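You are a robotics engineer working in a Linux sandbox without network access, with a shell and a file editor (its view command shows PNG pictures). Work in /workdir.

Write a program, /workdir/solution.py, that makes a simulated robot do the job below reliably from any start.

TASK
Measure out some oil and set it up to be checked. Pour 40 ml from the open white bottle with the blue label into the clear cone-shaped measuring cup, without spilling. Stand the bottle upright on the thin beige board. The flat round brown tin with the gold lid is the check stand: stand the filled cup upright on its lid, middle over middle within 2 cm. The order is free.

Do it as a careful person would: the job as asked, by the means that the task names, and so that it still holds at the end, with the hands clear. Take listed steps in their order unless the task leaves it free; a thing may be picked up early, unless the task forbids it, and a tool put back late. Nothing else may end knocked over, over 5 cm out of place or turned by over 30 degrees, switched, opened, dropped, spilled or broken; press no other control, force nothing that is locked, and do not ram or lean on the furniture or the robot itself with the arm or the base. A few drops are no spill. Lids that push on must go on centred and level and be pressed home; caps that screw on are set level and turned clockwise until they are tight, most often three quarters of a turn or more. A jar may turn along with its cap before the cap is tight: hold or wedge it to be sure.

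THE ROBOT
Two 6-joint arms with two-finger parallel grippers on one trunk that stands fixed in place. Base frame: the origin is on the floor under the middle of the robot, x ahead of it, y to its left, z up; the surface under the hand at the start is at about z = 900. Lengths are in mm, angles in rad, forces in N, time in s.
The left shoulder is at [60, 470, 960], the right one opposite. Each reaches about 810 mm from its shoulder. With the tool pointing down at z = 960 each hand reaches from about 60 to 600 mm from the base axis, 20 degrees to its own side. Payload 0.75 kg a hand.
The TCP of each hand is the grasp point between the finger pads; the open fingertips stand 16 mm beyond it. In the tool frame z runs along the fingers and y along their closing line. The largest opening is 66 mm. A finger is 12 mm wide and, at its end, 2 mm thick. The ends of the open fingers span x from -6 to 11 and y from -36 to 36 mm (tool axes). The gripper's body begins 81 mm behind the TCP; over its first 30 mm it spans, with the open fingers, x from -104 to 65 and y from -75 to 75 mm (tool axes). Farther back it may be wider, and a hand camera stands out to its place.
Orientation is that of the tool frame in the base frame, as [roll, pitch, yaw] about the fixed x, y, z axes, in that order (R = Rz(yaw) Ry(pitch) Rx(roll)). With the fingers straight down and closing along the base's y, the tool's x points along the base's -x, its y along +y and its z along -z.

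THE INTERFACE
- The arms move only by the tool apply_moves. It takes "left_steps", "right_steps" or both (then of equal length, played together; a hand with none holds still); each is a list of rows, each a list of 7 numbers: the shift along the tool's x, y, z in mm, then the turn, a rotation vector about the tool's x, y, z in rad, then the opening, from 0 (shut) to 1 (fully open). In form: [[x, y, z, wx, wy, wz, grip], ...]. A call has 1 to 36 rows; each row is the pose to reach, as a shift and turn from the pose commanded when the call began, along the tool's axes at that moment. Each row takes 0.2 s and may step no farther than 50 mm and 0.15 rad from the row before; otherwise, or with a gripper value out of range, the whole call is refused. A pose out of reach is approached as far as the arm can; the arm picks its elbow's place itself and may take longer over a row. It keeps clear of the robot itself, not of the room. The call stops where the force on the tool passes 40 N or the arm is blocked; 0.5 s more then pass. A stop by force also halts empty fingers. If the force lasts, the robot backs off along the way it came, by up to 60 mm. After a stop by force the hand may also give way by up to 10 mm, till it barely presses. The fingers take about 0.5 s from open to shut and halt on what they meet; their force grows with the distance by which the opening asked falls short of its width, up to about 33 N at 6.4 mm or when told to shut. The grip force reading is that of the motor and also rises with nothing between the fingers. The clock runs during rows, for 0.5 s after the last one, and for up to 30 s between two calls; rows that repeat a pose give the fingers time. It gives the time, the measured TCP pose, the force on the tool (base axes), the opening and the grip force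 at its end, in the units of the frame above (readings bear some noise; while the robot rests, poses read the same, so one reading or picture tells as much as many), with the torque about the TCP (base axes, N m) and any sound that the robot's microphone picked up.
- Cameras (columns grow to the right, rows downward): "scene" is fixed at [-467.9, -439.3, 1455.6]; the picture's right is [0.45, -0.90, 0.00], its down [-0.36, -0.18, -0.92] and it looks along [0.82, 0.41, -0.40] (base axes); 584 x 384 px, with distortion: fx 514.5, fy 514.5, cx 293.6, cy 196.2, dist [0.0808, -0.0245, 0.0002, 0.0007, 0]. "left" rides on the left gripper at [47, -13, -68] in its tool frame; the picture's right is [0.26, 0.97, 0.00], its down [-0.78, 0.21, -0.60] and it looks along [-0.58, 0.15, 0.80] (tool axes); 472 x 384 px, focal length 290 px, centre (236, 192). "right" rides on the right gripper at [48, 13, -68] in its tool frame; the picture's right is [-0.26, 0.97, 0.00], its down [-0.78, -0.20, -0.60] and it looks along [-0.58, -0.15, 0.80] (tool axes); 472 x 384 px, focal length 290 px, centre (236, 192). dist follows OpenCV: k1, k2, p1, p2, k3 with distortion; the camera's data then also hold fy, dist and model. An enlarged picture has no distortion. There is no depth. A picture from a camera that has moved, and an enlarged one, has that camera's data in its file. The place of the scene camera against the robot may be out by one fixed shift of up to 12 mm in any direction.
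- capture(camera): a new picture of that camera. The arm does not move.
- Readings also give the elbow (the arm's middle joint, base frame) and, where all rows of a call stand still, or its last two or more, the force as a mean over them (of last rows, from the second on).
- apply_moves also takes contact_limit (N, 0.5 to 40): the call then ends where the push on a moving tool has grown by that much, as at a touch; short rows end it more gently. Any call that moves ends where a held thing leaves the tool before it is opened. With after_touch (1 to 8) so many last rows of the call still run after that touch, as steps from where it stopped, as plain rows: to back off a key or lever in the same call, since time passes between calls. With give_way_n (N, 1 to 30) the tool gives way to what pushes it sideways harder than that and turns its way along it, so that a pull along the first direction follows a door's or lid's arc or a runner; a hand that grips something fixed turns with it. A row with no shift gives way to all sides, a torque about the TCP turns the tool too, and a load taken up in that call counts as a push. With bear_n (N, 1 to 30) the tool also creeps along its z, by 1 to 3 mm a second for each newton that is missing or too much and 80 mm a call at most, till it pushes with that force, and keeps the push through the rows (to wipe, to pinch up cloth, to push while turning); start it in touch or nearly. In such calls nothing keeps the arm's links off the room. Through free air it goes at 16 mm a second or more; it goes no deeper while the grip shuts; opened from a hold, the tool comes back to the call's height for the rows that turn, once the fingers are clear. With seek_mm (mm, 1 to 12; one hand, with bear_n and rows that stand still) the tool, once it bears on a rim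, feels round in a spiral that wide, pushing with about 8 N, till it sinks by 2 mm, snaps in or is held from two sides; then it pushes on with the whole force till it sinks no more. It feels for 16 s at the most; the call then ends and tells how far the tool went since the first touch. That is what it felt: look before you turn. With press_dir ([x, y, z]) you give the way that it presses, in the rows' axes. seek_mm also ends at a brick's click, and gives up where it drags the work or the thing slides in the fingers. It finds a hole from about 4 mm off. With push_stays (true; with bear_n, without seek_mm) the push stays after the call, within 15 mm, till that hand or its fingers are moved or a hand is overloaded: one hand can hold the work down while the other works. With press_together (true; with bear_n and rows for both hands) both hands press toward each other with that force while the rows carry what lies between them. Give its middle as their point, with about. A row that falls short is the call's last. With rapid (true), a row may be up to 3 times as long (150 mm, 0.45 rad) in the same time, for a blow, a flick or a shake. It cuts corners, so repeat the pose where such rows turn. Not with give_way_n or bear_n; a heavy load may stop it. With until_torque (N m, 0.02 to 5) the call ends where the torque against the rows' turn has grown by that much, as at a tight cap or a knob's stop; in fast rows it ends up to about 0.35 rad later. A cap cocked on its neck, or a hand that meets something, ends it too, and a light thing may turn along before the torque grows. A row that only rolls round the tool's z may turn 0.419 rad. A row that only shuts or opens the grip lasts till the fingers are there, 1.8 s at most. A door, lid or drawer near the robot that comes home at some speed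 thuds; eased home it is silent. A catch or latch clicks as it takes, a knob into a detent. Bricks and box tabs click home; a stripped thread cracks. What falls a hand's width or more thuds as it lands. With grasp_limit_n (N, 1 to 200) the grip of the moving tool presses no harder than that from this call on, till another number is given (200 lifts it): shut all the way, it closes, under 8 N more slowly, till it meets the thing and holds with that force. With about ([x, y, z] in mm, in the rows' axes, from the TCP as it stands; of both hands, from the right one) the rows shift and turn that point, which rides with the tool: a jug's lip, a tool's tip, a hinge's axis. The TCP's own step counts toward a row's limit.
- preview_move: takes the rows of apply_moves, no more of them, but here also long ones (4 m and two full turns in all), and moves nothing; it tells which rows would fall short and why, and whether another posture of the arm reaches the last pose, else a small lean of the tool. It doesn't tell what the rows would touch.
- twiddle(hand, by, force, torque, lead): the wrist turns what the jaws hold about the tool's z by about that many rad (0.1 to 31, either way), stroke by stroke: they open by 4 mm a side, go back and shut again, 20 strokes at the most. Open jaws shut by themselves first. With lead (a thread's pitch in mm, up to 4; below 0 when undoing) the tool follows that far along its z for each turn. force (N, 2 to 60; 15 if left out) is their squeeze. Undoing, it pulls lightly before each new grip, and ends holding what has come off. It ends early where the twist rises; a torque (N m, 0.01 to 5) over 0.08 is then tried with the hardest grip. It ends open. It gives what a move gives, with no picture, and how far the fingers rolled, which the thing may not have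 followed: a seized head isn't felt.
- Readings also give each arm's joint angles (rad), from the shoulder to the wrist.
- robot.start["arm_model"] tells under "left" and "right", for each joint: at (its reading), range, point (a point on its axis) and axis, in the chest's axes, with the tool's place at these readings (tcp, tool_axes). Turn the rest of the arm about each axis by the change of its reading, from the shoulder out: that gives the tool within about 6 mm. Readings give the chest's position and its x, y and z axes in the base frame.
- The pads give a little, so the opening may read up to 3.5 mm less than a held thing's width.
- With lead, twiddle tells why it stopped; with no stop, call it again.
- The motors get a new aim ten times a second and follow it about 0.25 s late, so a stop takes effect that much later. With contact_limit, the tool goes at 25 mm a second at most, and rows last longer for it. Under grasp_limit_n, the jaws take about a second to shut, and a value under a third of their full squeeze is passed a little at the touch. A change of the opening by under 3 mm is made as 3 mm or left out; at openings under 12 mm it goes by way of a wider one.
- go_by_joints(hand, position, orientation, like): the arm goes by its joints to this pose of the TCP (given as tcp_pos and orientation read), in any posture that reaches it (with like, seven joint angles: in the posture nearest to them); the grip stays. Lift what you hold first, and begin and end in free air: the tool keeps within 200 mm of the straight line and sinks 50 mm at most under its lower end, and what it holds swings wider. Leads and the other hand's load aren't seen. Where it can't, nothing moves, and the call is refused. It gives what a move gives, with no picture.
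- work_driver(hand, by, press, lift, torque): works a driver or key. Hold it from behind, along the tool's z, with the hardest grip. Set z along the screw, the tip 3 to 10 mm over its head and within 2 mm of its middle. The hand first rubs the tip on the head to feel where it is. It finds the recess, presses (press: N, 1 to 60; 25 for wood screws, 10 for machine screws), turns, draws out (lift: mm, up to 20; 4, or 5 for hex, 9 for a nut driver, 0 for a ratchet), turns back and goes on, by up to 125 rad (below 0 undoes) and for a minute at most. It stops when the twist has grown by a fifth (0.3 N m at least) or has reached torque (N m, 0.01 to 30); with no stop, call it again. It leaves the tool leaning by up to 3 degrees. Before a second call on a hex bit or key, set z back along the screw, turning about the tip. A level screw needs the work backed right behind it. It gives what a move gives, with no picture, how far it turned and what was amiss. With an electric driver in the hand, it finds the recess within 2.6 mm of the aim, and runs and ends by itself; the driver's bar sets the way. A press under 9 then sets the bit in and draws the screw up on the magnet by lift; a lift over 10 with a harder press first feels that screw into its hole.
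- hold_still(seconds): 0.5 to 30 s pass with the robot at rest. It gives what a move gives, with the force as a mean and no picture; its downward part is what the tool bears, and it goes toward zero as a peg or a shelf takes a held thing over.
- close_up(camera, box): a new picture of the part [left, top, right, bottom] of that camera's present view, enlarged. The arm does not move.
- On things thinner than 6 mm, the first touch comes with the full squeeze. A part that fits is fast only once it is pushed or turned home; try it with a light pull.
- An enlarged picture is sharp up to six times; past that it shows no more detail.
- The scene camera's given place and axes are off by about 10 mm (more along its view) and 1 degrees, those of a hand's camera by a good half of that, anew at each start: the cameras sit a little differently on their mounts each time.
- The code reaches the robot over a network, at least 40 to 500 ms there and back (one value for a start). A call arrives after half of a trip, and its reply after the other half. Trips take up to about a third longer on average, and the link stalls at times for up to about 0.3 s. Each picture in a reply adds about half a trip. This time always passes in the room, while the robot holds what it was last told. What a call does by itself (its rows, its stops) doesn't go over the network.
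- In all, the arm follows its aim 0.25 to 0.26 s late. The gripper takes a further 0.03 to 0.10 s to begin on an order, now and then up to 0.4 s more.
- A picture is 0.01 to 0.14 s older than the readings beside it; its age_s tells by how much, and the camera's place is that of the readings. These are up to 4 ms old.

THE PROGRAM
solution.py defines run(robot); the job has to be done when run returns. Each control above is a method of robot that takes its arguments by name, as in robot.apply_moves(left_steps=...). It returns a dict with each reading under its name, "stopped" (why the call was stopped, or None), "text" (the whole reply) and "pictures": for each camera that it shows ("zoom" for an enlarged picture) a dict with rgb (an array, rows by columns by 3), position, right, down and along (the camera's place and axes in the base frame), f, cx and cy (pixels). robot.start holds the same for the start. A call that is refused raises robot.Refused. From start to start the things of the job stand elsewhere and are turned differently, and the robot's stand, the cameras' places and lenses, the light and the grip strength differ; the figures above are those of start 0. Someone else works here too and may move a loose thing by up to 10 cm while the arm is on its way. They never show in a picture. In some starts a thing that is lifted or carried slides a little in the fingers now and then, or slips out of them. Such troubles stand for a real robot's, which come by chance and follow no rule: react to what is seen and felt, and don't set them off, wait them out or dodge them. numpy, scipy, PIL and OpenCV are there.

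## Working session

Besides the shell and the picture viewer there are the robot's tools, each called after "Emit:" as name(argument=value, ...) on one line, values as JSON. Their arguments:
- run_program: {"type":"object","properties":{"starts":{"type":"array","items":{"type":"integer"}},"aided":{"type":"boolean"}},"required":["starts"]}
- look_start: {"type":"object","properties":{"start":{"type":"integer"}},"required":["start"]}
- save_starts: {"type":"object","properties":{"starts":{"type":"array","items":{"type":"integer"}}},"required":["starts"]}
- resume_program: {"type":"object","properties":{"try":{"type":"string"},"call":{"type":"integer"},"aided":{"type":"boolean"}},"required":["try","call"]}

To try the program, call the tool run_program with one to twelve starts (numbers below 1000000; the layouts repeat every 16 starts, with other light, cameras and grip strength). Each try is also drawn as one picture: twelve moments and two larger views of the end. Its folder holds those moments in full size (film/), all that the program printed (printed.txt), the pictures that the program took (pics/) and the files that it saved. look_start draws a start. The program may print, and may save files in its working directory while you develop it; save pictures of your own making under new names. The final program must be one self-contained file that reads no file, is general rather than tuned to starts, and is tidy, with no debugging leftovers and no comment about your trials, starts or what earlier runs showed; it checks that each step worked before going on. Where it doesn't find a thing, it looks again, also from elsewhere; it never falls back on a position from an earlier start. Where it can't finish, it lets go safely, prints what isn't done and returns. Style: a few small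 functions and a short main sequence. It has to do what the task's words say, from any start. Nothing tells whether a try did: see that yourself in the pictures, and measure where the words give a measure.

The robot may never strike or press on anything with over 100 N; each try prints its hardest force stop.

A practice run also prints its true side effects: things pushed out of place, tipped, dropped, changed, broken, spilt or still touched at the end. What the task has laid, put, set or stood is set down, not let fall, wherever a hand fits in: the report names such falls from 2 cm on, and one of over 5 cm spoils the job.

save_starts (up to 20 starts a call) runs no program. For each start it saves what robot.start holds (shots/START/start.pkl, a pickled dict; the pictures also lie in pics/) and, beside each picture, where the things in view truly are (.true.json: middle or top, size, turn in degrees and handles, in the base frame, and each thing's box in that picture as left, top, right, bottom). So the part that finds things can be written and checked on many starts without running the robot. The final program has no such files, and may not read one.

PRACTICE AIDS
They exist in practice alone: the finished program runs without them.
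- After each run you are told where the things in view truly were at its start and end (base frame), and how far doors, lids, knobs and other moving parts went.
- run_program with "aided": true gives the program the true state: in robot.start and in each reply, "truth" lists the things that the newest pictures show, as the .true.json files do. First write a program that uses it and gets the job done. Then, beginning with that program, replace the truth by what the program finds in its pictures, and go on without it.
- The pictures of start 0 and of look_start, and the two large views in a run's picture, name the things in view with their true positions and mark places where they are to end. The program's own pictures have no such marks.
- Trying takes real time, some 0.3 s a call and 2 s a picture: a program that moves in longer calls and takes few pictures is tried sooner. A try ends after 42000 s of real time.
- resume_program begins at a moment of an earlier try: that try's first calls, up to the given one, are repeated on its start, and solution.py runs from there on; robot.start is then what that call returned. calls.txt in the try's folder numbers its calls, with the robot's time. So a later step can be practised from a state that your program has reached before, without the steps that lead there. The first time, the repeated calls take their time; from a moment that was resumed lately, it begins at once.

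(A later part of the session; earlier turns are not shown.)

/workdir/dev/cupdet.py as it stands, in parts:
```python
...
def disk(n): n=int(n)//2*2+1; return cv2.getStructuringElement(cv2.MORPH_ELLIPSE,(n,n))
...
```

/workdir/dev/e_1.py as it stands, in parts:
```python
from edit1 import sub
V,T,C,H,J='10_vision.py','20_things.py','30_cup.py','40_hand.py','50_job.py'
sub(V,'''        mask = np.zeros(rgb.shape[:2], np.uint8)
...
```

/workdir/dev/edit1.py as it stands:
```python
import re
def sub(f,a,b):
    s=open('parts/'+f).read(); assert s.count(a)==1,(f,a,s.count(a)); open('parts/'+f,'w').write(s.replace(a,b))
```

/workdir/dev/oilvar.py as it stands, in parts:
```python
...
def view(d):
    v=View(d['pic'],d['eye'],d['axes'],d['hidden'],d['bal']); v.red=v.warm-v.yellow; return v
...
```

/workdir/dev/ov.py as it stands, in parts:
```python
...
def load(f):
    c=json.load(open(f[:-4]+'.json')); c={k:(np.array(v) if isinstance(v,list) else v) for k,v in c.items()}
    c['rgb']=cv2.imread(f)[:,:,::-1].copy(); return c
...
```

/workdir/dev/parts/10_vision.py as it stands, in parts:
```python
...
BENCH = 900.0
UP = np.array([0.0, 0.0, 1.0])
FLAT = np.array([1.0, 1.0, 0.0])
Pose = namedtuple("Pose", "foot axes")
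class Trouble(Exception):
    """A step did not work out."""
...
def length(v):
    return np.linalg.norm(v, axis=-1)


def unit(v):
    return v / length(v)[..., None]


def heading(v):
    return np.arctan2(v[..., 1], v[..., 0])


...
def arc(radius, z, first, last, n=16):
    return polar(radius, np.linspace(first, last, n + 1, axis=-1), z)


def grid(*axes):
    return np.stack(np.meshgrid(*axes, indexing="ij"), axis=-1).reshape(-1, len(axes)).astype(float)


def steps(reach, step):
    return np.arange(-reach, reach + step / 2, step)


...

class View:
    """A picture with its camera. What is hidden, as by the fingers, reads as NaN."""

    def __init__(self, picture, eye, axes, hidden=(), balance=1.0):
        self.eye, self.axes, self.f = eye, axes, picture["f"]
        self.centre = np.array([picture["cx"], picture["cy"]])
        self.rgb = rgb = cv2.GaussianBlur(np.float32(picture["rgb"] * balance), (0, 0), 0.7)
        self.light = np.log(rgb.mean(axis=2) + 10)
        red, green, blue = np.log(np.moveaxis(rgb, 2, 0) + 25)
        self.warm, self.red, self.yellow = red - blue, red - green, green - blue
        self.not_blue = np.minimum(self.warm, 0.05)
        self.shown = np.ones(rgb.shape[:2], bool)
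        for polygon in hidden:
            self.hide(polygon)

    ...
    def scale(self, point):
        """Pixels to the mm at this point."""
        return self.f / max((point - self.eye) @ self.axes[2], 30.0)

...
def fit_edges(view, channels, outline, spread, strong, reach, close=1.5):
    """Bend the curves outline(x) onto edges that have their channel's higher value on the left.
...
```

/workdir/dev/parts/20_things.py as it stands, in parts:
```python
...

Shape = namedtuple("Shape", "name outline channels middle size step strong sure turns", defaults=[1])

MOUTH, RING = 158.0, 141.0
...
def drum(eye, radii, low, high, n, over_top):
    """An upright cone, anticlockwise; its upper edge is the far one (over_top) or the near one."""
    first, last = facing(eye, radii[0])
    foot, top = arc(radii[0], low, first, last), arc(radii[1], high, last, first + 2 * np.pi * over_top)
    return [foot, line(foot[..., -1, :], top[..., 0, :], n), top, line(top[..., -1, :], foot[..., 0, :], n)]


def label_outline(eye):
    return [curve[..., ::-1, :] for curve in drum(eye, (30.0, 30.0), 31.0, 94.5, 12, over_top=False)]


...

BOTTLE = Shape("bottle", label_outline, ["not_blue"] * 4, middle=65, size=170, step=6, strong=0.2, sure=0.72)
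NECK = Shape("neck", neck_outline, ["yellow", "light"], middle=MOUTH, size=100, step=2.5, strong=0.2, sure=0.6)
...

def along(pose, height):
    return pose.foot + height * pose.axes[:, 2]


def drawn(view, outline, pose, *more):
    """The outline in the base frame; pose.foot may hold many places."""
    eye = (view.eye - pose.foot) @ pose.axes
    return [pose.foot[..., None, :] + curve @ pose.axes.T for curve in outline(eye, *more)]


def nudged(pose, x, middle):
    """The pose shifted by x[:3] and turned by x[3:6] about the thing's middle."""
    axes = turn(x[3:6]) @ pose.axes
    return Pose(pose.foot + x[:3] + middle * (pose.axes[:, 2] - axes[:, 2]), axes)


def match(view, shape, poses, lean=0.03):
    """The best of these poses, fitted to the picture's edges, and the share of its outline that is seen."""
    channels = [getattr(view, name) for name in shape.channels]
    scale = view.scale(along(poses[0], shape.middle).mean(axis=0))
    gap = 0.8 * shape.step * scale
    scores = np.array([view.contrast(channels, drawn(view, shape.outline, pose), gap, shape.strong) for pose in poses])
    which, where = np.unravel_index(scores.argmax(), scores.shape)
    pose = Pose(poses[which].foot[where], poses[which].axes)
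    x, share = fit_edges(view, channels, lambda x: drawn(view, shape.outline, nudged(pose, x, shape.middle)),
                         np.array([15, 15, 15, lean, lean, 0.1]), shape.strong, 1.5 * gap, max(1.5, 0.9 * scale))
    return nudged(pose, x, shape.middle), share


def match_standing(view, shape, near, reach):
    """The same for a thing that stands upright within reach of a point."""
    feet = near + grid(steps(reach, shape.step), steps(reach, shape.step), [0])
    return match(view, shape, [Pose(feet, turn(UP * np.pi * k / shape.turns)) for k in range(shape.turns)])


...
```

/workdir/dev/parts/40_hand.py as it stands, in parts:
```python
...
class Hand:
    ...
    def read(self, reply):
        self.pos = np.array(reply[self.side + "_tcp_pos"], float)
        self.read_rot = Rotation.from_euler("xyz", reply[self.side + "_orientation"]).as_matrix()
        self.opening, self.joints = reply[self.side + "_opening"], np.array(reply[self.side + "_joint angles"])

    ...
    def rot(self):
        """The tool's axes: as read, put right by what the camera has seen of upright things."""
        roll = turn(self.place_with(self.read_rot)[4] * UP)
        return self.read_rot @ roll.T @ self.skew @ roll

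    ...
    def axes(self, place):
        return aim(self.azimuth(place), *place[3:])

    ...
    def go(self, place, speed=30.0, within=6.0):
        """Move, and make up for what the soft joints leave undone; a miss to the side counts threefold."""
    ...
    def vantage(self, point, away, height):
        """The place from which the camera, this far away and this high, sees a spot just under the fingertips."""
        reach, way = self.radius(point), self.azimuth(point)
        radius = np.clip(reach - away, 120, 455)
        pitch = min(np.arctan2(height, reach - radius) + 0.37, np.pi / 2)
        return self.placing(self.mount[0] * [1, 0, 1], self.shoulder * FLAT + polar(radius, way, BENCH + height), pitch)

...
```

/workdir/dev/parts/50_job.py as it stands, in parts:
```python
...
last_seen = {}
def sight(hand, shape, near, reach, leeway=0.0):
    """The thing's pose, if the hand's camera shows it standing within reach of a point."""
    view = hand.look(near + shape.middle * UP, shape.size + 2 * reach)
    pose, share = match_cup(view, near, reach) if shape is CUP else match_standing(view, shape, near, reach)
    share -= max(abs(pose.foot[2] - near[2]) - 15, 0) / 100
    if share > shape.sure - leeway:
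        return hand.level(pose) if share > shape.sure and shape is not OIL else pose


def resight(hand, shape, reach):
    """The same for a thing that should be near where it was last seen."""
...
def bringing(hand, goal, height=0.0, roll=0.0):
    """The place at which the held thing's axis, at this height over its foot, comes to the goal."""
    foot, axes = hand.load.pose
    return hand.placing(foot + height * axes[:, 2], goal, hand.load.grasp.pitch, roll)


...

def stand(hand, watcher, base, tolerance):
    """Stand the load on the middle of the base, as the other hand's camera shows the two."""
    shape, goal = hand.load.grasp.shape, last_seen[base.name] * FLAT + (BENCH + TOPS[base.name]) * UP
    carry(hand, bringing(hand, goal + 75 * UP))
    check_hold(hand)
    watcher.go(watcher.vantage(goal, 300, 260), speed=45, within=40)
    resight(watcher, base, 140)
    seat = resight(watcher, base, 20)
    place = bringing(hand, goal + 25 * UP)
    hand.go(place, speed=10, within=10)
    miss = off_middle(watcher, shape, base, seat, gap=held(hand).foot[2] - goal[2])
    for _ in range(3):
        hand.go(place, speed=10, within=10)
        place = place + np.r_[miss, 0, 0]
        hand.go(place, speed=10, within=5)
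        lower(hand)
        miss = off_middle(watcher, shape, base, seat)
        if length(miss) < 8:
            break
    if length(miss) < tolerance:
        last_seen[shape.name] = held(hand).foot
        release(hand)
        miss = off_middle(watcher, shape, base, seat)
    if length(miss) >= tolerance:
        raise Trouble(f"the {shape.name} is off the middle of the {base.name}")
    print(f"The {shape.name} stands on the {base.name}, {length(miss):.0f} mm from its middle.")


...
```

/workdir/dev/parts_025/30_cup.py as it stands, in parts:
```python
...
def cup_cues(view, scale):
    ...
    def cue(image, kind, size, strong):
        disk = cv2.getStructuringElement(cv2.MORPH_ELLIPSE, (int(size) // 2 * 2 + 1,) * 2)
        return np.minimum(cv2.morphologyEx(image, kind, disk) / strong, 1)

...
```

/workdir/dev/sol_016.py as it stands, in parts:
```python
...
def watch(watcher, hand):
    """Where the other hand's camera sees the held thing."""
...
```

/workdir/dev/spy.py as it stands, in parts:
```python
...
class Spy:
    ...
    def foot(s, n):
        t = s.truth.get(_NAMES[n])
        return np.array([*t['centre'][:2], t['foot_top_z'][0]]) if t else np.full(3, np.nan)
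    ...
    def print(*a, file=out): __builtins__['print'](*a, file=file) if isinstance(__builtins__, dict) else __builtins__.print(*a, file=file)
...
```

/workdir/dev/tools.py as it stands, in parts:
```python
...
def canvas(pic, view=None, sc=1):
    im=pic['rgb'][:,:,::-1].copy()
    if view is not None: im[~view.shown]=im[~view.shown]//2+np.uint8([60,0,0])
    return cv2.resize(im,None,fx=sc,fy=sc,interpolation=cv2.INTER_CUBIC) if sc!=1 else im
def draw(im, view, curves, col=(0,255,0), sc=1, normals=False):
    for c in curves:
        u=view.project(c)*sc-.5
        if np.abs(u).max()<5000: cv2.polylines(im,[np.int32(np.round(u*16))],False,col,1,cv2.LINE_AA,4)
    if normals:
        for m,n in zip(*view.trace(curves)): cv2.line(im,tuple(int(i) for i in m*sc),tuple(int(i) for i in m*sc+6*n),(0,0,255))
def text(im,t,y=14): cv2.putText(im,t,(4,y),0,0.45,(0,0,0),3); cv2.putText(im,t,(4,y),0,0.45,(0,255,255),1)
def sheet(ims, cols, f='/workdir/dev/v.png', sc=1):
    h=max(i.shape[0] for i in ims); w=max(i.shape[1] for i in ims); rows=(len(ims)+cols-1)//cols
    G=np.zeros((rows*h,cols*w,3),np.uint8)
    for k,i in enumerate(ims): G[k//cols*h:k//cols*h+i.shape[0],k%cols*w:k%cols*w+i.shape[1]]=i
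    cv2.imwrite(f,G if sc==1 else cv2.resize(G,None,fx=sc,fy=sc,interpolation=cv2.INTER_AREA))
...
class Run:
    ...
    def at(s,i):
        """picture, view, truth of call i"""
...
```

View /workdir/dev/v.png

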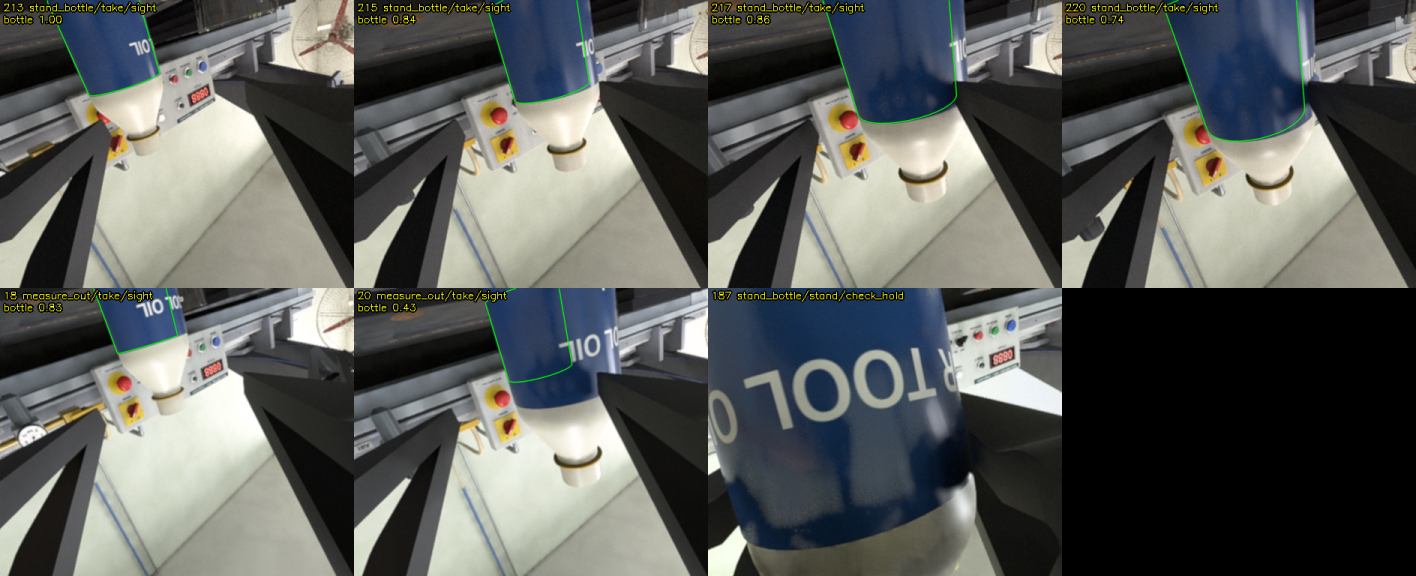

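```bash
cd /workdir/dev
cat > botall.py <<'EOF'
from tools import *
out=[]
for d in sorted(glob.glob('/workdir/runs/02[0124-9]_start*')+glob.glob('/workdir/runs/03*_start*')):
    n=d.split('/')[-1]; R=Run(n); prev=None
    for i,e in enumerate(R.log):
        f=e.get('fits',[])
        if not(f and f[0][0]=='bottle') or (n=='025_start50' and i>221) or (n=='024_start12' and i>130) or (n=='026_start49' and i>220): continue
        pic,v,T=R.at(i); h=R.hand; p=Pose(*f[0][1]); t=T['oil bottle']
        if n<'026': p=Pose(p.foot-4*p.axes[:,2],p.axes)
        out.append(dict(run=n,i=i,tag=e['tag'],V=(pic,v.eye,v.axes,[h.pos+q@h.rot.T for q in h.fingers if h.grip==1],h.balance),fit=p,share=f[0][2],true=np.array(t['centre'])-79*UP,tcp=h.pos.copy(),rot=h.rot.copy(),prev=prev))
        prev=p
pickle.dump(out,open('botall.pkl','wb')); print(len(out))
EOF
python botall.py
cat > botvar.py <<'EOF'
from tools import *
from multiprocessing import Pool
A=pickle.load(open('botall.pkl','rb'))
S=[d for d in A if d['tag'].endswith('take/sight')]
def chan(v,cap,blot,scale):
    c=np.minimum(v.warm,cap)
    if blot: c=cv2.morphologyEx(c,cv2.MORPH_OPEN,cv2.getStructuringElement(cv2.MORPH_ELLIPSE,(int(blot*scale)//2*2+1,)*2))
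    return c
def f(d,cap,blot,seed=0):
    r=np.random.default_rng(d['i']+seed)
    near=d['fit'].foot+r.uniform(-1,1,3)*[10,10,5]
    v=View(*d['V']); v.not_blue=chan(v,cap,blot,v.scale(near+65*UP)); p,s=match_standing(v,BOTTLE,near,30)
    return (*along(p,80),s,*p.foot,*p.axes.ravel())
V=[(9,0),(.05,0),(9,6),(.05,6),(.05,9),(9,9)]
def one(d): return [f(d,*a) for a in V]
if __name__=='__main__':
    with Pool(2) as P: O=np.array(P.map(one,S))
    pickle.dump(O,open('botvar.pkl','wb'))
    ref=np.median(O[:,2:,:3],axis=1)
    for m,n in enumerate(V):
        e=length(O[:,m,:3]-ref); s=O[:,m,3]
        print(n,'>3:',(e>3).sum(),'>6:',(e>6).sum(),'share',np.percentile(s,[0,1,5,50]),[(S[j]['run'][1:3]+'_'+S[j]['run'][9:],S[j]['i'],int(e[j]),int(100*s[j])) for j in np.argsort(-e)[:5]])
EOF
time python botvar.py
```

```text
540
(9, 0) >3: 19 >6: 13 share [0.27 0.35 0.72 0.94] [('25_49', 227, 31, 26), ('25_12', 30, 26, 44), ('20_2', 27, 24, 44), ('21_5', 16, 24, 80), ('25_12', 76, 18, 32)]
(0.05, 0) >3: 18 >6: 14 share [0.24 0.39 0.71 0.92] [('25_49', 227, 29, 23), ('25_12', 30, 27, 41), ('25_12', 76, 26, 62), ('20_2', 27, 24, 44), ('21_5', 16, 24, 80)]
(9, 6) >3: 7 >6: 4 share [0.41 0.58 0.71 0.92] [('25_12', 76, 26, 42), ('26_53', 20, 15, 41), ('26_53', 18, 13, 83), ('20_2', 19, 9, 62), ('22_8', 26, 5, 82)]
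(0.05, 6) >3: 7 >6: 5 share [0.43 0.57 0.7  0.92] [('25_12', 76, 26, 44), ('26_53', 20, 14, 42), ('26_53', 18, 13, 83), ('20_2', 19, 9, 62), ('26_49', 220, 6, 64)]
(0.05, 9) >3: 6 >6: 5 share [0.37 0.6  0.7  0.92] [('25_12', 76, 27, 62), ('26_53', 20, 14, 36), ('26_53', 18, 13, 86), ('20_2', 19, 9, 62), ('26_49', 217, 6, 80)]
(9, 9) >3: 6 >6: 4 share [0.39 0.6  0.7  0.92] [('25_12', 76, 26, 59), ('26_53', 20, 14, 39), ('26_53', 18, 13, 86), ('20_2', 19, 9, 62), ('21_6', 25, 4, 81)]
real	0m49.400s
user	1m37.016s
sys	0m0.326s
```

```bash
cd /workdir/dev; cat > botshow.py <<'EOF'
from botvar import *
O=pickle.load(open('botvar.pkl','rb'))
def show(j,ms):
    d=S[j]; v=View(*d['V']); im=canvas(d['V'][0])
    for m,col in zip(ms,[(0,0,255),(0,255,0),(255,255,0)]):
        p=Pose(O[j,m,4:7],O[j,m,7:16].reshape(3,3)); draw(im,v,drawn(v,label_outline,p)+drawn(v,neck_outline,p),col)
    text(im,f"{d['run']} {d['i']} "+' '.join('%.2f'%O[j,m,3] for m in ms)); return im
if __name__=='__main__':
    ms=[int(a) for a in sys.argv[1].split(',')]
    J=[j for a in sys.argv[2:] for j,d in enumerate(S) if f"{d['run'][1:3]}_{d['run'][9:]}:{d['i']}"==a]
    sheet([show(j,ms) for j in J],4,sc=.8)
EOF
python botshow.py 0,3 25_12:76 26_53:20 26_53:18 20_2:19 26_49:215 26_49:217 25_49:227 21_5:16
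```

```text
(no output)
```

View /workdir/dev/v.png

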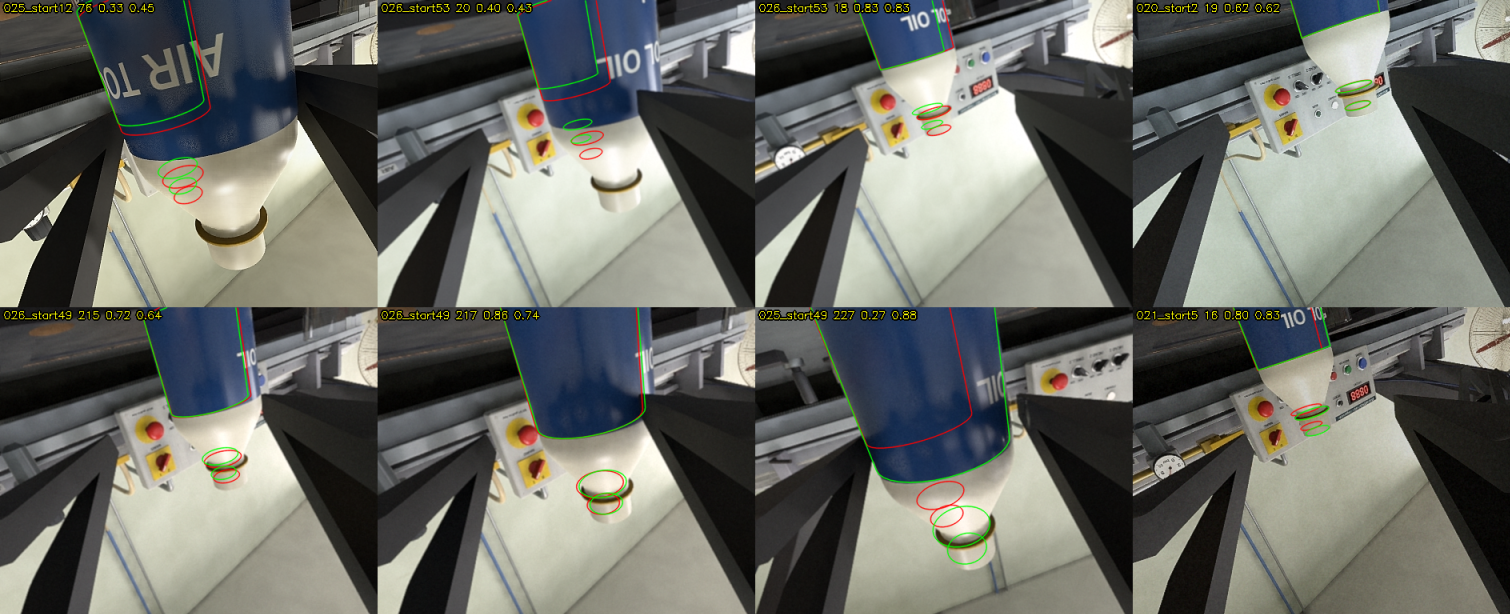

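```bash
cd /workdir/dev; cat > t2.py <<'EOF'
from botvar import *
J=[j for a in sys.argv[1:] for j,d in enumerate(S) if f"{d['run'][1:3]}_{d['run'][9:]}:{d['i']}"==a]
ims=[]
for mode in 0,1:
  for j in J:
    d=S[j]; v=View(*d['V']); sc=v.scale(d['fit'].foot+65*UP)
    if mode==0: im=cv2.applyColorMap(np.uint8(np.clip((v.warm+.6)/1.0,0,1)*255),cv2.COLORMAP_TURBO)
    else: im=cv2.cvtColor(np.uint8(np.clip((chan(v,.05,6,sc)+.25)/.3,0,1)*255),cv2.COLOR_GRAY2BGR)
    ims.append(im)
sheet(ims,len(J),sc=.8)
EOF
python t2.py 26_53:18 26_49:215 26_49:217 20_2:19
```

```text
(no output)
```

View /workdir/dev/v.png

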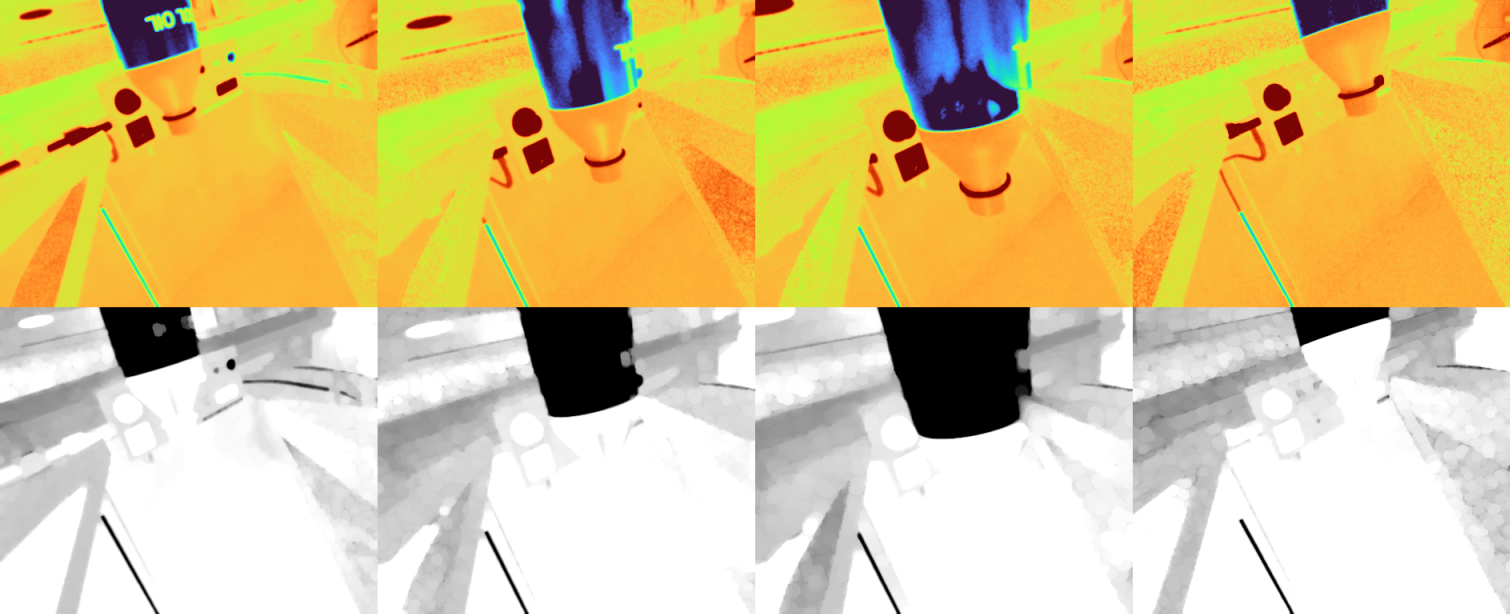

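```bash
cd /workdir/dev; cat > botvar.py <<'EOF'
from tools import *
from multiprocessing import Pool
A=pickle.load(open('botall.pkl','rb'))
S=[d for d in A if d['tag'].endswith('take/sight')]
def chan(v,lo,cap,blot,scale):
    c=np.clip(v.warm,lo,cap)
    if blot: c=cv2.morphologyEx(c,cv2.MORPH_OPEN,cv2.getStructuringElement(cv2.MORPH_ELLIPSE,(int(blot*scale)//2*2+1,)*2))
    return c
def f(d,lo,cap,blot,strong,near=None,seed=0):
    r=np.random.default_rng(d['i']+seed)
    near=(d['fit'].foot if near is None else near)+r.uniform(-1,1,3)*[10,10,5]
    v=View(*d['V']); v.not_blue=chan(v,lo,cap,blot,v.scale(near+65*UP)); p,s=match_standing(v,BOTTLE._replace(strong=strong),near,max(18,.6*length((near-d['tcp'])*FLAT)))
    return (*along(p,80),s,*p.foot,*p.axes.ravel())
V=[(-9,9,0,.2),(-.25,.05,6,.13),(-.25,.05,9,.13),(-.3,.05,6,.15),(-.35,.05,6,.18),(-.2,.05,6,.12),(-.25,0,6,.12)]
def one(d):
    near=np.array(f(d,*V[1])[4:7]) if (d['run'],d['i'])!=('026_start53',20) else np.array([455,-162,892.])
    return [f(d,*a,near=near,seed=1) for a in V]
if __name__=='__main__':
    with Pool(2) as P: O=np.array(P.map(one,S))
    pickle.dump(O,open('botvar.pkl','wb'))
    ref=np.median(O[:,1:,:3],axis=1)
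    for m,n in enumerate(V):
        e=length(O[:,m,:3]-ref); s=O[:,m,3]
        dep=[(O[j,m,:3]-O[j,0,:3])@unit(O[j,0,:3]-d['V'][1]) for j,d in enumerate(S)]
        print(n,'>3:',(e>3).sum(),'>6:',(e>6).sum(),'share',np.percentile(s,[0,1,5,50]),'dep %.1f'%np.median(dep),[(S[j]['run'][1:3]+'_'+S[j]['run'][9:],S[j]['i'],int(e[j]),int(100*s[j])) for j in np.argsort(-e)[:4]])
EOF
time python botvar.py; python botshow.py 0,1 25_12:76 26_53:20 26_53:18 20_2:19 26_49:215 26_49:217 25_49:227 21_5:16
```

```text
(-9, 9, 0, 0.2) >3: 68 >6: 31 share [0.54 0.66 0.71 0.92] dep 0.0 [('25_50', 20, 101, 77), ('21_5', 16, 75, 57), ('26_50', 20, 65, 71), ('24_26', 66, 31, 83)]
(-0.25, 0.05, 6, 0.13) >3: 1 >6: 0 share [0.54 0.67 0.75 0.92] dep -1.2 [('20_2', 19, 5, 71), ('21_0', 26, 1, 89), ('21_5', 16, 1, 53), ('21_4', 53, 0, 91)]
(-0.25, 0.05, 9, 0.13) >3: 2 >6: 0 share [0.54 0.68 0.74 0.92] dep -1.2 [('21_5', 16, 4, 53), ('20_2', 19, 3, 71), ('22_0', 20, 1, 89), ('26_52', 29, 1, 91)]
(-0.3, 0.05, 6, 0.15) >3: 3 >6: 1 share [0.54 0.65 0.74 0.92] dep -0.7 [('25_12', 220, 9, 74), ('21_0', 20, 3, 89), ('20_2', 19, 3, 71), ('22_0', 20, 2, 89)]
(-0.35, 0.05, 6, 0.18) >3: 12 >6: 4 share [0.6  0.66 0.74 0.92] dep -0.3 [('21_5', 16, 122, 69), ('25_12', 66, 10, 73), ('25_12', 220, 10, 77), ('26_53', 46, 9, 66)]
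(-0.2, 0.05, 6, 0.12) >3: 2 >6: 0 share [0.54 0.66 0.74 0.92] dep -2.0 [('21_5', 16, 5, 53), ('20_2', 19, 3, 74), ('24_10', 25, 2, 92), ('21_4', 18, 2, 100)]
(-0.25, 0, 6, 0.12) >3: 1 >6: 0 share [0.54 0.71 0.75 0.92] dep -1.1 [('20_2', 19, 4, 71), ('21_5', 16, 2, 53), ('25_51', 25, 0, 88), ('25_49', 225, 0, 89)]
real	1m5.334s
user	2m8.318s
sys	0m0.470s
```

View /workdir/dev/v.png

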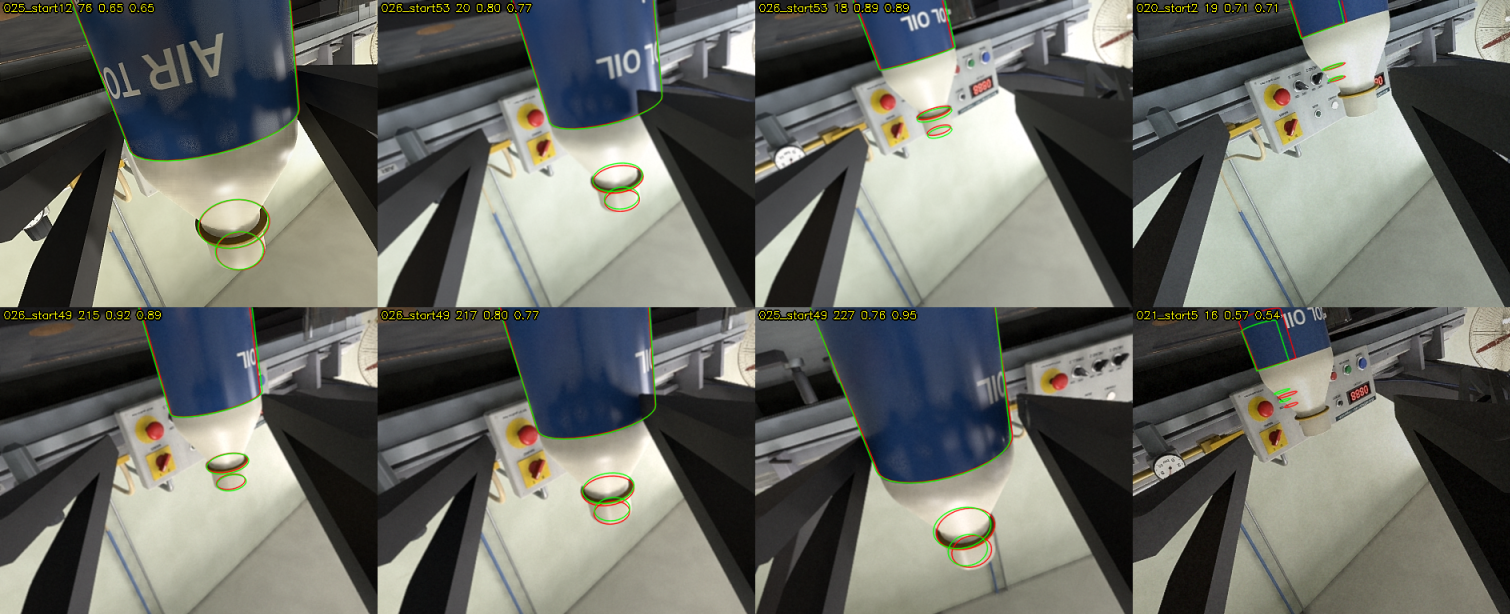

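```bash
cd /workdir/dev; cat > e_2.py <<'EOF'
from edit1 import sub
V,T,C,H,J='10_vision.py','20_things.py','30_cup.py','40_hand.py','50_job.py'
sub(V,'''        self.not_blue = np.minimum(self.warm, 0.05)
''','')
sub(V,'''class View:''','''def disk(size):
    return cv2.getStructuringElement(cv2.MORPH_ELLIPSE, (int(size) // 2 * 2 + 1,) * 2)


class View:''')
sub(C,'''        disk = cv2.getStructuringElement(cv2.MORPH_ELLIPSE, (int(size) // 2 * 2 + 1,) * 2)
        return np.minimum(cv2.morphologyEx(image, kind, disk) / strong, 1)''','''        return np.minimum(cv2.morphologyEx(image, kind, disk(size)) / strong, 1)''')
sub(T,'''def label_outline(eye):
    return [curve[..., ::-1, :] for curve in drum(eye, (30.0, 30.0), 31.0, 94.5, 12, over_top=False)]
''','''def bottle_outline(eye):
    """The blue label, and the two edges of the thickened yellow ring."""
    label = [curve[..., ::-1, :] for curve in drum(eye, (30.0, 30.0), 31.0, 94.5, 12, over_top=False)]
    front, half = heading(eye), 4.3 * length(eye - RING * UP)[..., None] / length(eye[..., :2])[..., None]
    return [*label, arc(15, RING - half, front - 0.9, front + 0.9, 8), arc(15, RING + half, front + 0.9, front - 0.9, 8)]


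def bottle_colours(view, scale):
    """The label without its lettering and gloss, and the ring thickened by 5 mm."""
    label = cv2.morphologyEx(np.clip(view.warm, -0.25, 0.05), cv2.MORPH_OPEN, disk(6 * scale))
    return [label] * 4 + [cv2.dilate(np.clip(view.warm, 0.3, 0.6), disk(5 * scale))] * 2


def colours(*names):
    return lambda view, scale: [getattr(view, name) for name in names]
''')
s=open('parts/'+T).read()
a,b=s.index('BOTTLE = Shape'),s.index('def along')
s=s[:a]+'''WARM, AMBER = colours(*["warm"] * 4), colours("red", "red", "yellow", "red", "red")
BOTTLE = Shape("bottle", bottle_outline, bottle_colours, middle=65, size=190, step=6, strong=0.13, sure=0.72)
NECK = Shape("neck", neck_outline, colours("yellow", "light"), middle=MOUTH, size=100, step=2.5, strong=0.2, sure=0.6)
TIN = Shape("tin", tin_outline, WARM, middle=20, size=190, step=6, strong=0.3, sure=0.65)
BOARD = Shape("board", board_outline, WARM, middle=0, size=230, step=7, strong=0.18, sure=0.7, turns=18)
OIL = Shape("cup", oil_outline, AMBER, middle=15, size=130, step=4, strong=0.1, sure=0.56)


'''+s[b:]
open('parts/'+T,'w').write(s)
sub(T,'''    channels = [getattr(view, name) for name in shape.channels]
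    scale = view.scale(along(poses[0], shape.middle).mean(axis=0))
    gap = 0.8 * shape.step * scale
''','''    scale = view.scale(along(poses[0], shape.middle).mean(axis=0))
    channels, gap = shape.colours(view, scale), 0.8 * shape.step * scale
''')
sub(T,'name outline channels middle','name outline colours middle')
sub(T,'''    """The same for a thing that stands upright within reach of a point."""
    feet = near + grid(steps(reach, shape.step), steps(reach, shape.step), [0])
''','''    """The same for a thing that stands upright within reach of a point. A wide search also allows for a tilted camera."""
    feet = near + grid(steps(reach, shape.step), steps(reach, shape.step), 15 * steps(reach // 45, 1))
''')
sub(J,'abs(pose.foot[2] - near[2]) - 15, 0)','abs(pose.foot[2] - near[2]) - 15 - reach / 5, 0)')
sub(J,'''def stand(hand''','''def watch(watcher, base):
    """Bring the hand's camera to bear on the base, and give the pose in which it shows that."""
    spot = last_seen[base.name] * FLAT + BENCH * UP
    for height in 260, 340, 200:
        watcher.go(watcher.vantage(spot, 300, height), speed=45, within=40)
        seat = sight(watcher, base, spot, 140, leeway=0.1)
        seat = seat and sight(watcher, base, seat.foot, 20, leeway=-0.1)
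        if seat:
            return seat
    raise Trouble(f"the {base.name} is no longer where it was")


def stand(hand''')
sub(J,'''    watcher.go(watcher.vantage(goal, 300, 260), speed=45, within=40)
    resight(watcher, base, 140)
    seat = resight(watcher, base, 20)
    place = bringing(hand, goal + 25 * UP)
''','''    seat, place = watch(watcher, base), bringing(hand, goal + 25 * UP)
''')
EOF
python e_2.py; ./build.sh dev/spy.py
cat > botvar.py <<'EOF'
from tools import *
from multiprocessing import Pool
S=pickle.load(open('botall.pkl','rb'))
def f(d,seed):
    r=np.random.default_rng(d['i']+seed); v=View(*d['V']); near=d['fit'].foot
    if (d['run'],d['i']) in [('026_start53',20),('026_start53',18)]: near=np.array([455,-162,892.])
    if (d['run'],d['i'])==('025_start14',258): near=d['true']
    if 'check_hold' in d['tag']:
        p,s=match(v,BOTTLE,[Pose(near+r.uniform(-3,3,3)+grid(steps(4,2),steps(4,2),steps(20,2)),d['fit'].axes)],lean=.08)
    else:
        reach=max(12,.6*length((near-d['tcp'])*FLAT)) if d['tag'].endswith('take/sight') else 48 if 'off_mid' in d['tag'] else 150 if d['V'][0]['f']<330 else 45
        p,s=match_standing(v,BOTTLE,near+r.uniform(-1,1,3)*[min(reach/2,30),min(reach/2,30),6],reach)
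    return (*along(p,80),s,*p.foot,*p.axes.ravel())
def one(d): return [f(d,a) for a in range(3)]
if __name__=='__main__':
    with Pool(2) as P: O=np.array(P.map(one,S))
    pickle.dump(O,open('botvar.pkl','wb'))
    for k in 'take/sight','find/sight','off_middle','check_hold':
        J=[j for j,d in enumerate(S) if d['tag'].endswith(k) and d['share']>.55]; o=O[J]
        e=length(o[:,:,:3]-np.median(o[:,:,:3],axis=1)[:,None]).max(1); s=o[:,:,3].min(1); old=length(np.median(o[:,:,:3],axis=1)-[along(S[j]['fit'],80) for j in J])
        nm=lambda j:f"{S[J[j]]['run'][1:3]}_{S[J[j]]['run'][9:]}:{S[J[j]]['i']}"
        print(k,len(J),'>3:',(e>3).sum(),'share',np.percentile(s,[0,1,5,50]),'\n  spread',[(nm(j),int(e[j])) for j in np.argsort(-e)[:4]],'\n  low',[(nm(j),int(100*s[j])) for j in np.argsort(s)[:4]],'\n  vs old med %.1f'%np.median(old),[(nm(j),int(old[j])) for j in np.argsort(-old)[:5]])
    print([(d['run'][1:3]+'_'+d['run'][9:],d['i'],d['tag'][-6:],int(100*d['share']),int(100*O[j,0,3])) for j,d in enumerate(S) if d['share']<=.55])
EOF
time python botvar.py
```

```text
take/sight 229 >3: 6 share [0.51 0.65 0.8  0.93] 
  spread [('24_26:66', 110), ('20_2:19', 44), ('26_49:215', 16), ('25_14:20', 10)] 
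  low [('20_2:19', 50), ('24_26:66', 53), ('26_49:215', 63), ('26_49:220', 67)] 
  vs old med 1.7 [('24_26:230', 40), ('26_50:20', 40), ('26_53:18', 33), ('24_26:66', 31), ('21_5:16', 28)]
find/sight 77 >3: 1 share [0.61 0.64 0.76 0.86] 
  spread [('26_49:211', 7), ('20_3:15', 2), ('25_14:294', 2), ('24_26:16', 1)] 
  low [('25_49:216', 60), ('25_14:294', 65), ('26_14:18', 73), ('26_49:211', 75)] 
  vs old med 6.6 [('25_51:16', 27), ('22_0:16', 26), ('22_10:16', 26), ('24_10:18', 25), ('21_0:16', 25)]
off_middle 116 >3: 1 share [0.6  0.6  0.65 0.75] 
  spread [('22_9:240', 3), ('25_14:221', 2), ('25_14:277', 2), ('20_13:202', 2)] 
  low [('24_14:229', 59), ('22_11:208', 59), ('21_5:209', 62), ('25_14:335', 62)] 
  vs old med 6.6 [('25_14:258', 29), ('26_50:201', 13), ('26_50:196', 13), ('25_50:185', 12), ('25_50:202', 12)]
check_hold 98 >3: 1 share [0.49 0.57 0.6  0.77] 
  spread [('21_6:46', 3), ('21_0:164', 2), ('21_5:170', 2), ('25_50:180', 1)] 
  low [('20_13:169', 48), ('25_12:81', 56), ('20_13:41', 57), ('20_13:34', 57)] 
  vs old med 0.5 [('26_12:175', 11), ('21_5:32', 3), ('22_11:33', 3), ('22_11:174', 2), ('21_6:46', 2)]
[('20_13', 13, '/sight', 25, 13), ('20_7', 13, '/sight', 14, 8), ('21_0', 14, '/sight', 16, 16), ('21_4', 12, '/sight', 14, 13), ('22_0', 14, '/sight', 17, 15), ('22_10', 37, 'k_hold', 10, 18), ('24_12', 16, '/sight', 44, 89), ('24_14', 14, '/sight', 3, 19), ('24_26', 198, 'k_hold', 11, 81), ('25_12', 16, '/sight', 39, 89), ('25_12', 35, 'k_hold', 50, 85), ('25_12', 223, '/sight', 53, 81), ('25_14', 14, '/sight', 3, 19), ('25_14', 34, 'k_hold', 11, 2), ('26_12', 16, '/sight', 7, 89), ('26_12', 53, 'k_hold', 48, 77), ('26_14', 14, '/sight', 0, 18), ('26_52', 14, '/sight', 10, 90), ('26_52', 187, 'k_hold', 26, 25), ('26_53', 20, '/sight', 43, 93)]
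real	1m28.655s
user	2m52.393s
sys	0m2.407s
```

```bash
cd /workdir/dev; cat > botshow.py <<'EOF'
from botvar import *
O=pickle.load(open('botvar.pkl','rb'))
def show(j):
    d=S[j]; v=View(*d['V']); im=canvas(d['V'][0]); m=O[j,:,3].argmin()
    draw(im,v,drawn(v,bottle_outline,d['fit']),(0,0,255))
    draw(im,v,drawn(v,bottle_outline,Pose(O[j,m,4:7],O[j,m,7:16].reshape(3,3))))
    text(im,f"{d['run']} {d['i']} {d['share']:.2f} "+' '.join('%.2f'%s for s in O[j,:,3])); return im
J=[j for a in sys.argv[1:] for j,d in enumerate(S) if f"{d['run'][1:3]}_{d['run'][9:]}:{d['i']}"==a]
sheet([show(j) for j in J],4,sc=.8)
EOF
python botshow.py 24_26:66 20_2:19 26_49:215 25_51:16 22_0:16 24_14:229 26_50:201 26_12:175
```

```text
(no output)
```

View /workdir/dev/v.png

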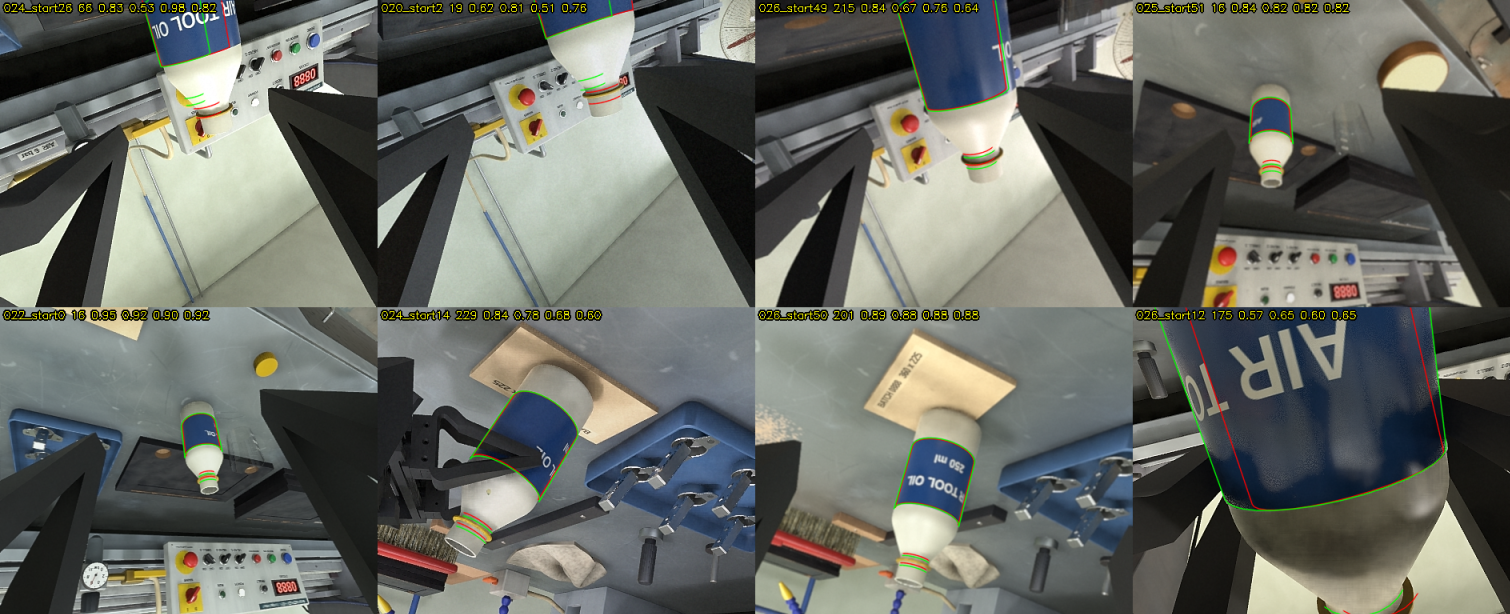

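```bash
cd /workdir/dev; cat > e_3.py <<'EOF'
from edit1 import sub
V,T,C,H,J='10_vision.py','20_things.py','30_cup.py','40_hand.py','50_job.py'
s=open('parts/'+T).read()
a,b=s.index('    which, where = np.unravel_index'),s.index('def match_standing')
s=s[:a]+'''    fits = []
    for _ in range(6):
        which, where = np.unravel_index(scores.argmax(), scores.shape)
        pose = Pose(poses[which].foot[where], poses[which].axes)
        x, share = fit_edges(view, channels, lambda x: drawn(view, shape.outline, nudged(pose, x, shape.middle)),
                             np.array([15, 15, 15, lean, lean, 0.1]), shape.strong, 1.5 * gap, max(1.5, 0.9 * scale))
        fits.append((nudged(pose, x, shape.middle), share))
        if share > shape.sure + 0.12:
            break
        scores[:, length(poses[which].foot - pose.foot) < 3 * shape.step] -= 1
    return max(fits, key=lambda fit: fit[1])


'''+s[b:]
open('parts/'+T,'w').write(s)
EOF
python e_3.py; ./build.sh dev/spy.py; sed -i 's/^    print(\[(d\[.run.\]\[1:3\]+._.+d/    if 0: print([(d["run"][1:3]+"_"+d/' botvar.py; time python botvar.py; cat > t3.py <<'EOF'
from botvar import *
O=pickle.load(open('botvar.pkl','rb'))
for k,c in ('wide',lambda d:d['tag'].endswith('find/sight') and d['V'][0]['f']<330),('near',lambda d:d['tag'].endswith('find/sight') and d['V'][0]['f']>=330),('off',lambda d:'off_m' in d['tag']):
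    J=[j for j,d in enumerate(S) if c(d) and d['share']>.7]
    for nm,F in ('old',[along(S[j]['fit'],65) for j in J]),('new',[O[j,0,4:7]+65*O[j,0,7:16].reshape(3,3)[:,2] for j in J]):
        e=[length(f-S[j]['V'][1])-length(S[j]['true']+65*UP-S[j]['V'][1]) for f,j in zip(F,J)]
        print(k,len(J),nm,np.percentile(e,[5,25,50,75,95]))
EOF
python t3.py
```

```text
take/sight 229 >3: 6 share [0.67 0.78 0.81 0.93] 
  spread [('26_49:220', 14), ('24_26:20', 12), ('25_14:20', 10), ('24_14:20', 10)] 
  low [('26_49:220', 67), ('26_49:215', 75), ('26_52:20', 77), ('26_14:29', 78)] 
  vs old med 1.7 [('24_26:230', 40), ('26_50:20', 40), ('26_53:18', 33), ('24_26:66', 31), ('21_5:16', 28)]
find/sight 77 >3: 1 share [0.61 0.69 0.76 0.86] 
  spread [('25_49:216', 9), ('20_3:15', 2), ('25_58:16', 1), ('24_26:16', 1)] 
  low [('25_49:216', 60), ('25_14:294', 72), ('26_14:18', 75), ('25_14:62', 76)] 
  vs old med 6.2 [('25_51:16', 27), ('22_0:16', 26), ('22_10:16', 26), ('24_10:18', 25), ('21_0:16', 25)]
off_middle 116 >3: 3 share [0.64 0.65 0.67 0.76] 
  spread [('24_14:229', 5), ('22_9:240', 3), ('20_13:202', 3), ('26_12:194', 2)] 
  low [('22_11:208', 63), ('20_13:202', 65), ('22_8:210', 65), ('21_4:220', 65)] 
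  vs old med 6.5 [('25_14:258', 29), ('26_50:201', 13), ('26_50:196', 13), ('25_50:202', 12), ('25_50:185', 11)]
check_hold 98 >3: 1 share [0.51 0.57 0.6  0.77] 
  spread [('21_6:32', 3), ('25_50:49', 2), ('21_5:170', 2), ('26_14:223', 1)] 
  low [('20_13:169', 50), ('25_12:81', 56), ('24_14:189', 57), ('20_13:34', 57)] 
  vs old med 0.5 [('26_12:175', 11), ('21_5:32', 3), ('22_11:33', 2), ('22_11:174', 2), ('21_6:32', 1)]
wide 31 old [ 3.73  9.01 12.3  14.72 20.57]
wide 31 new [-11.66  -7.56  -5.67  -3.64   5.62]
near 46 old [-0.33  1.22  1.74  2.86  8.01]
near 46 new [-5.57 -3.   -2.49 -1.4   3.45]
off 107 old [ 2.6   5.44  6.84  9.67 13.4 ]
off 107 new [-4.44 -1.79  1.14  3.65  6.9 ]
real	4m9.326s
user	8m3.932s
sys	0m2.797s
```

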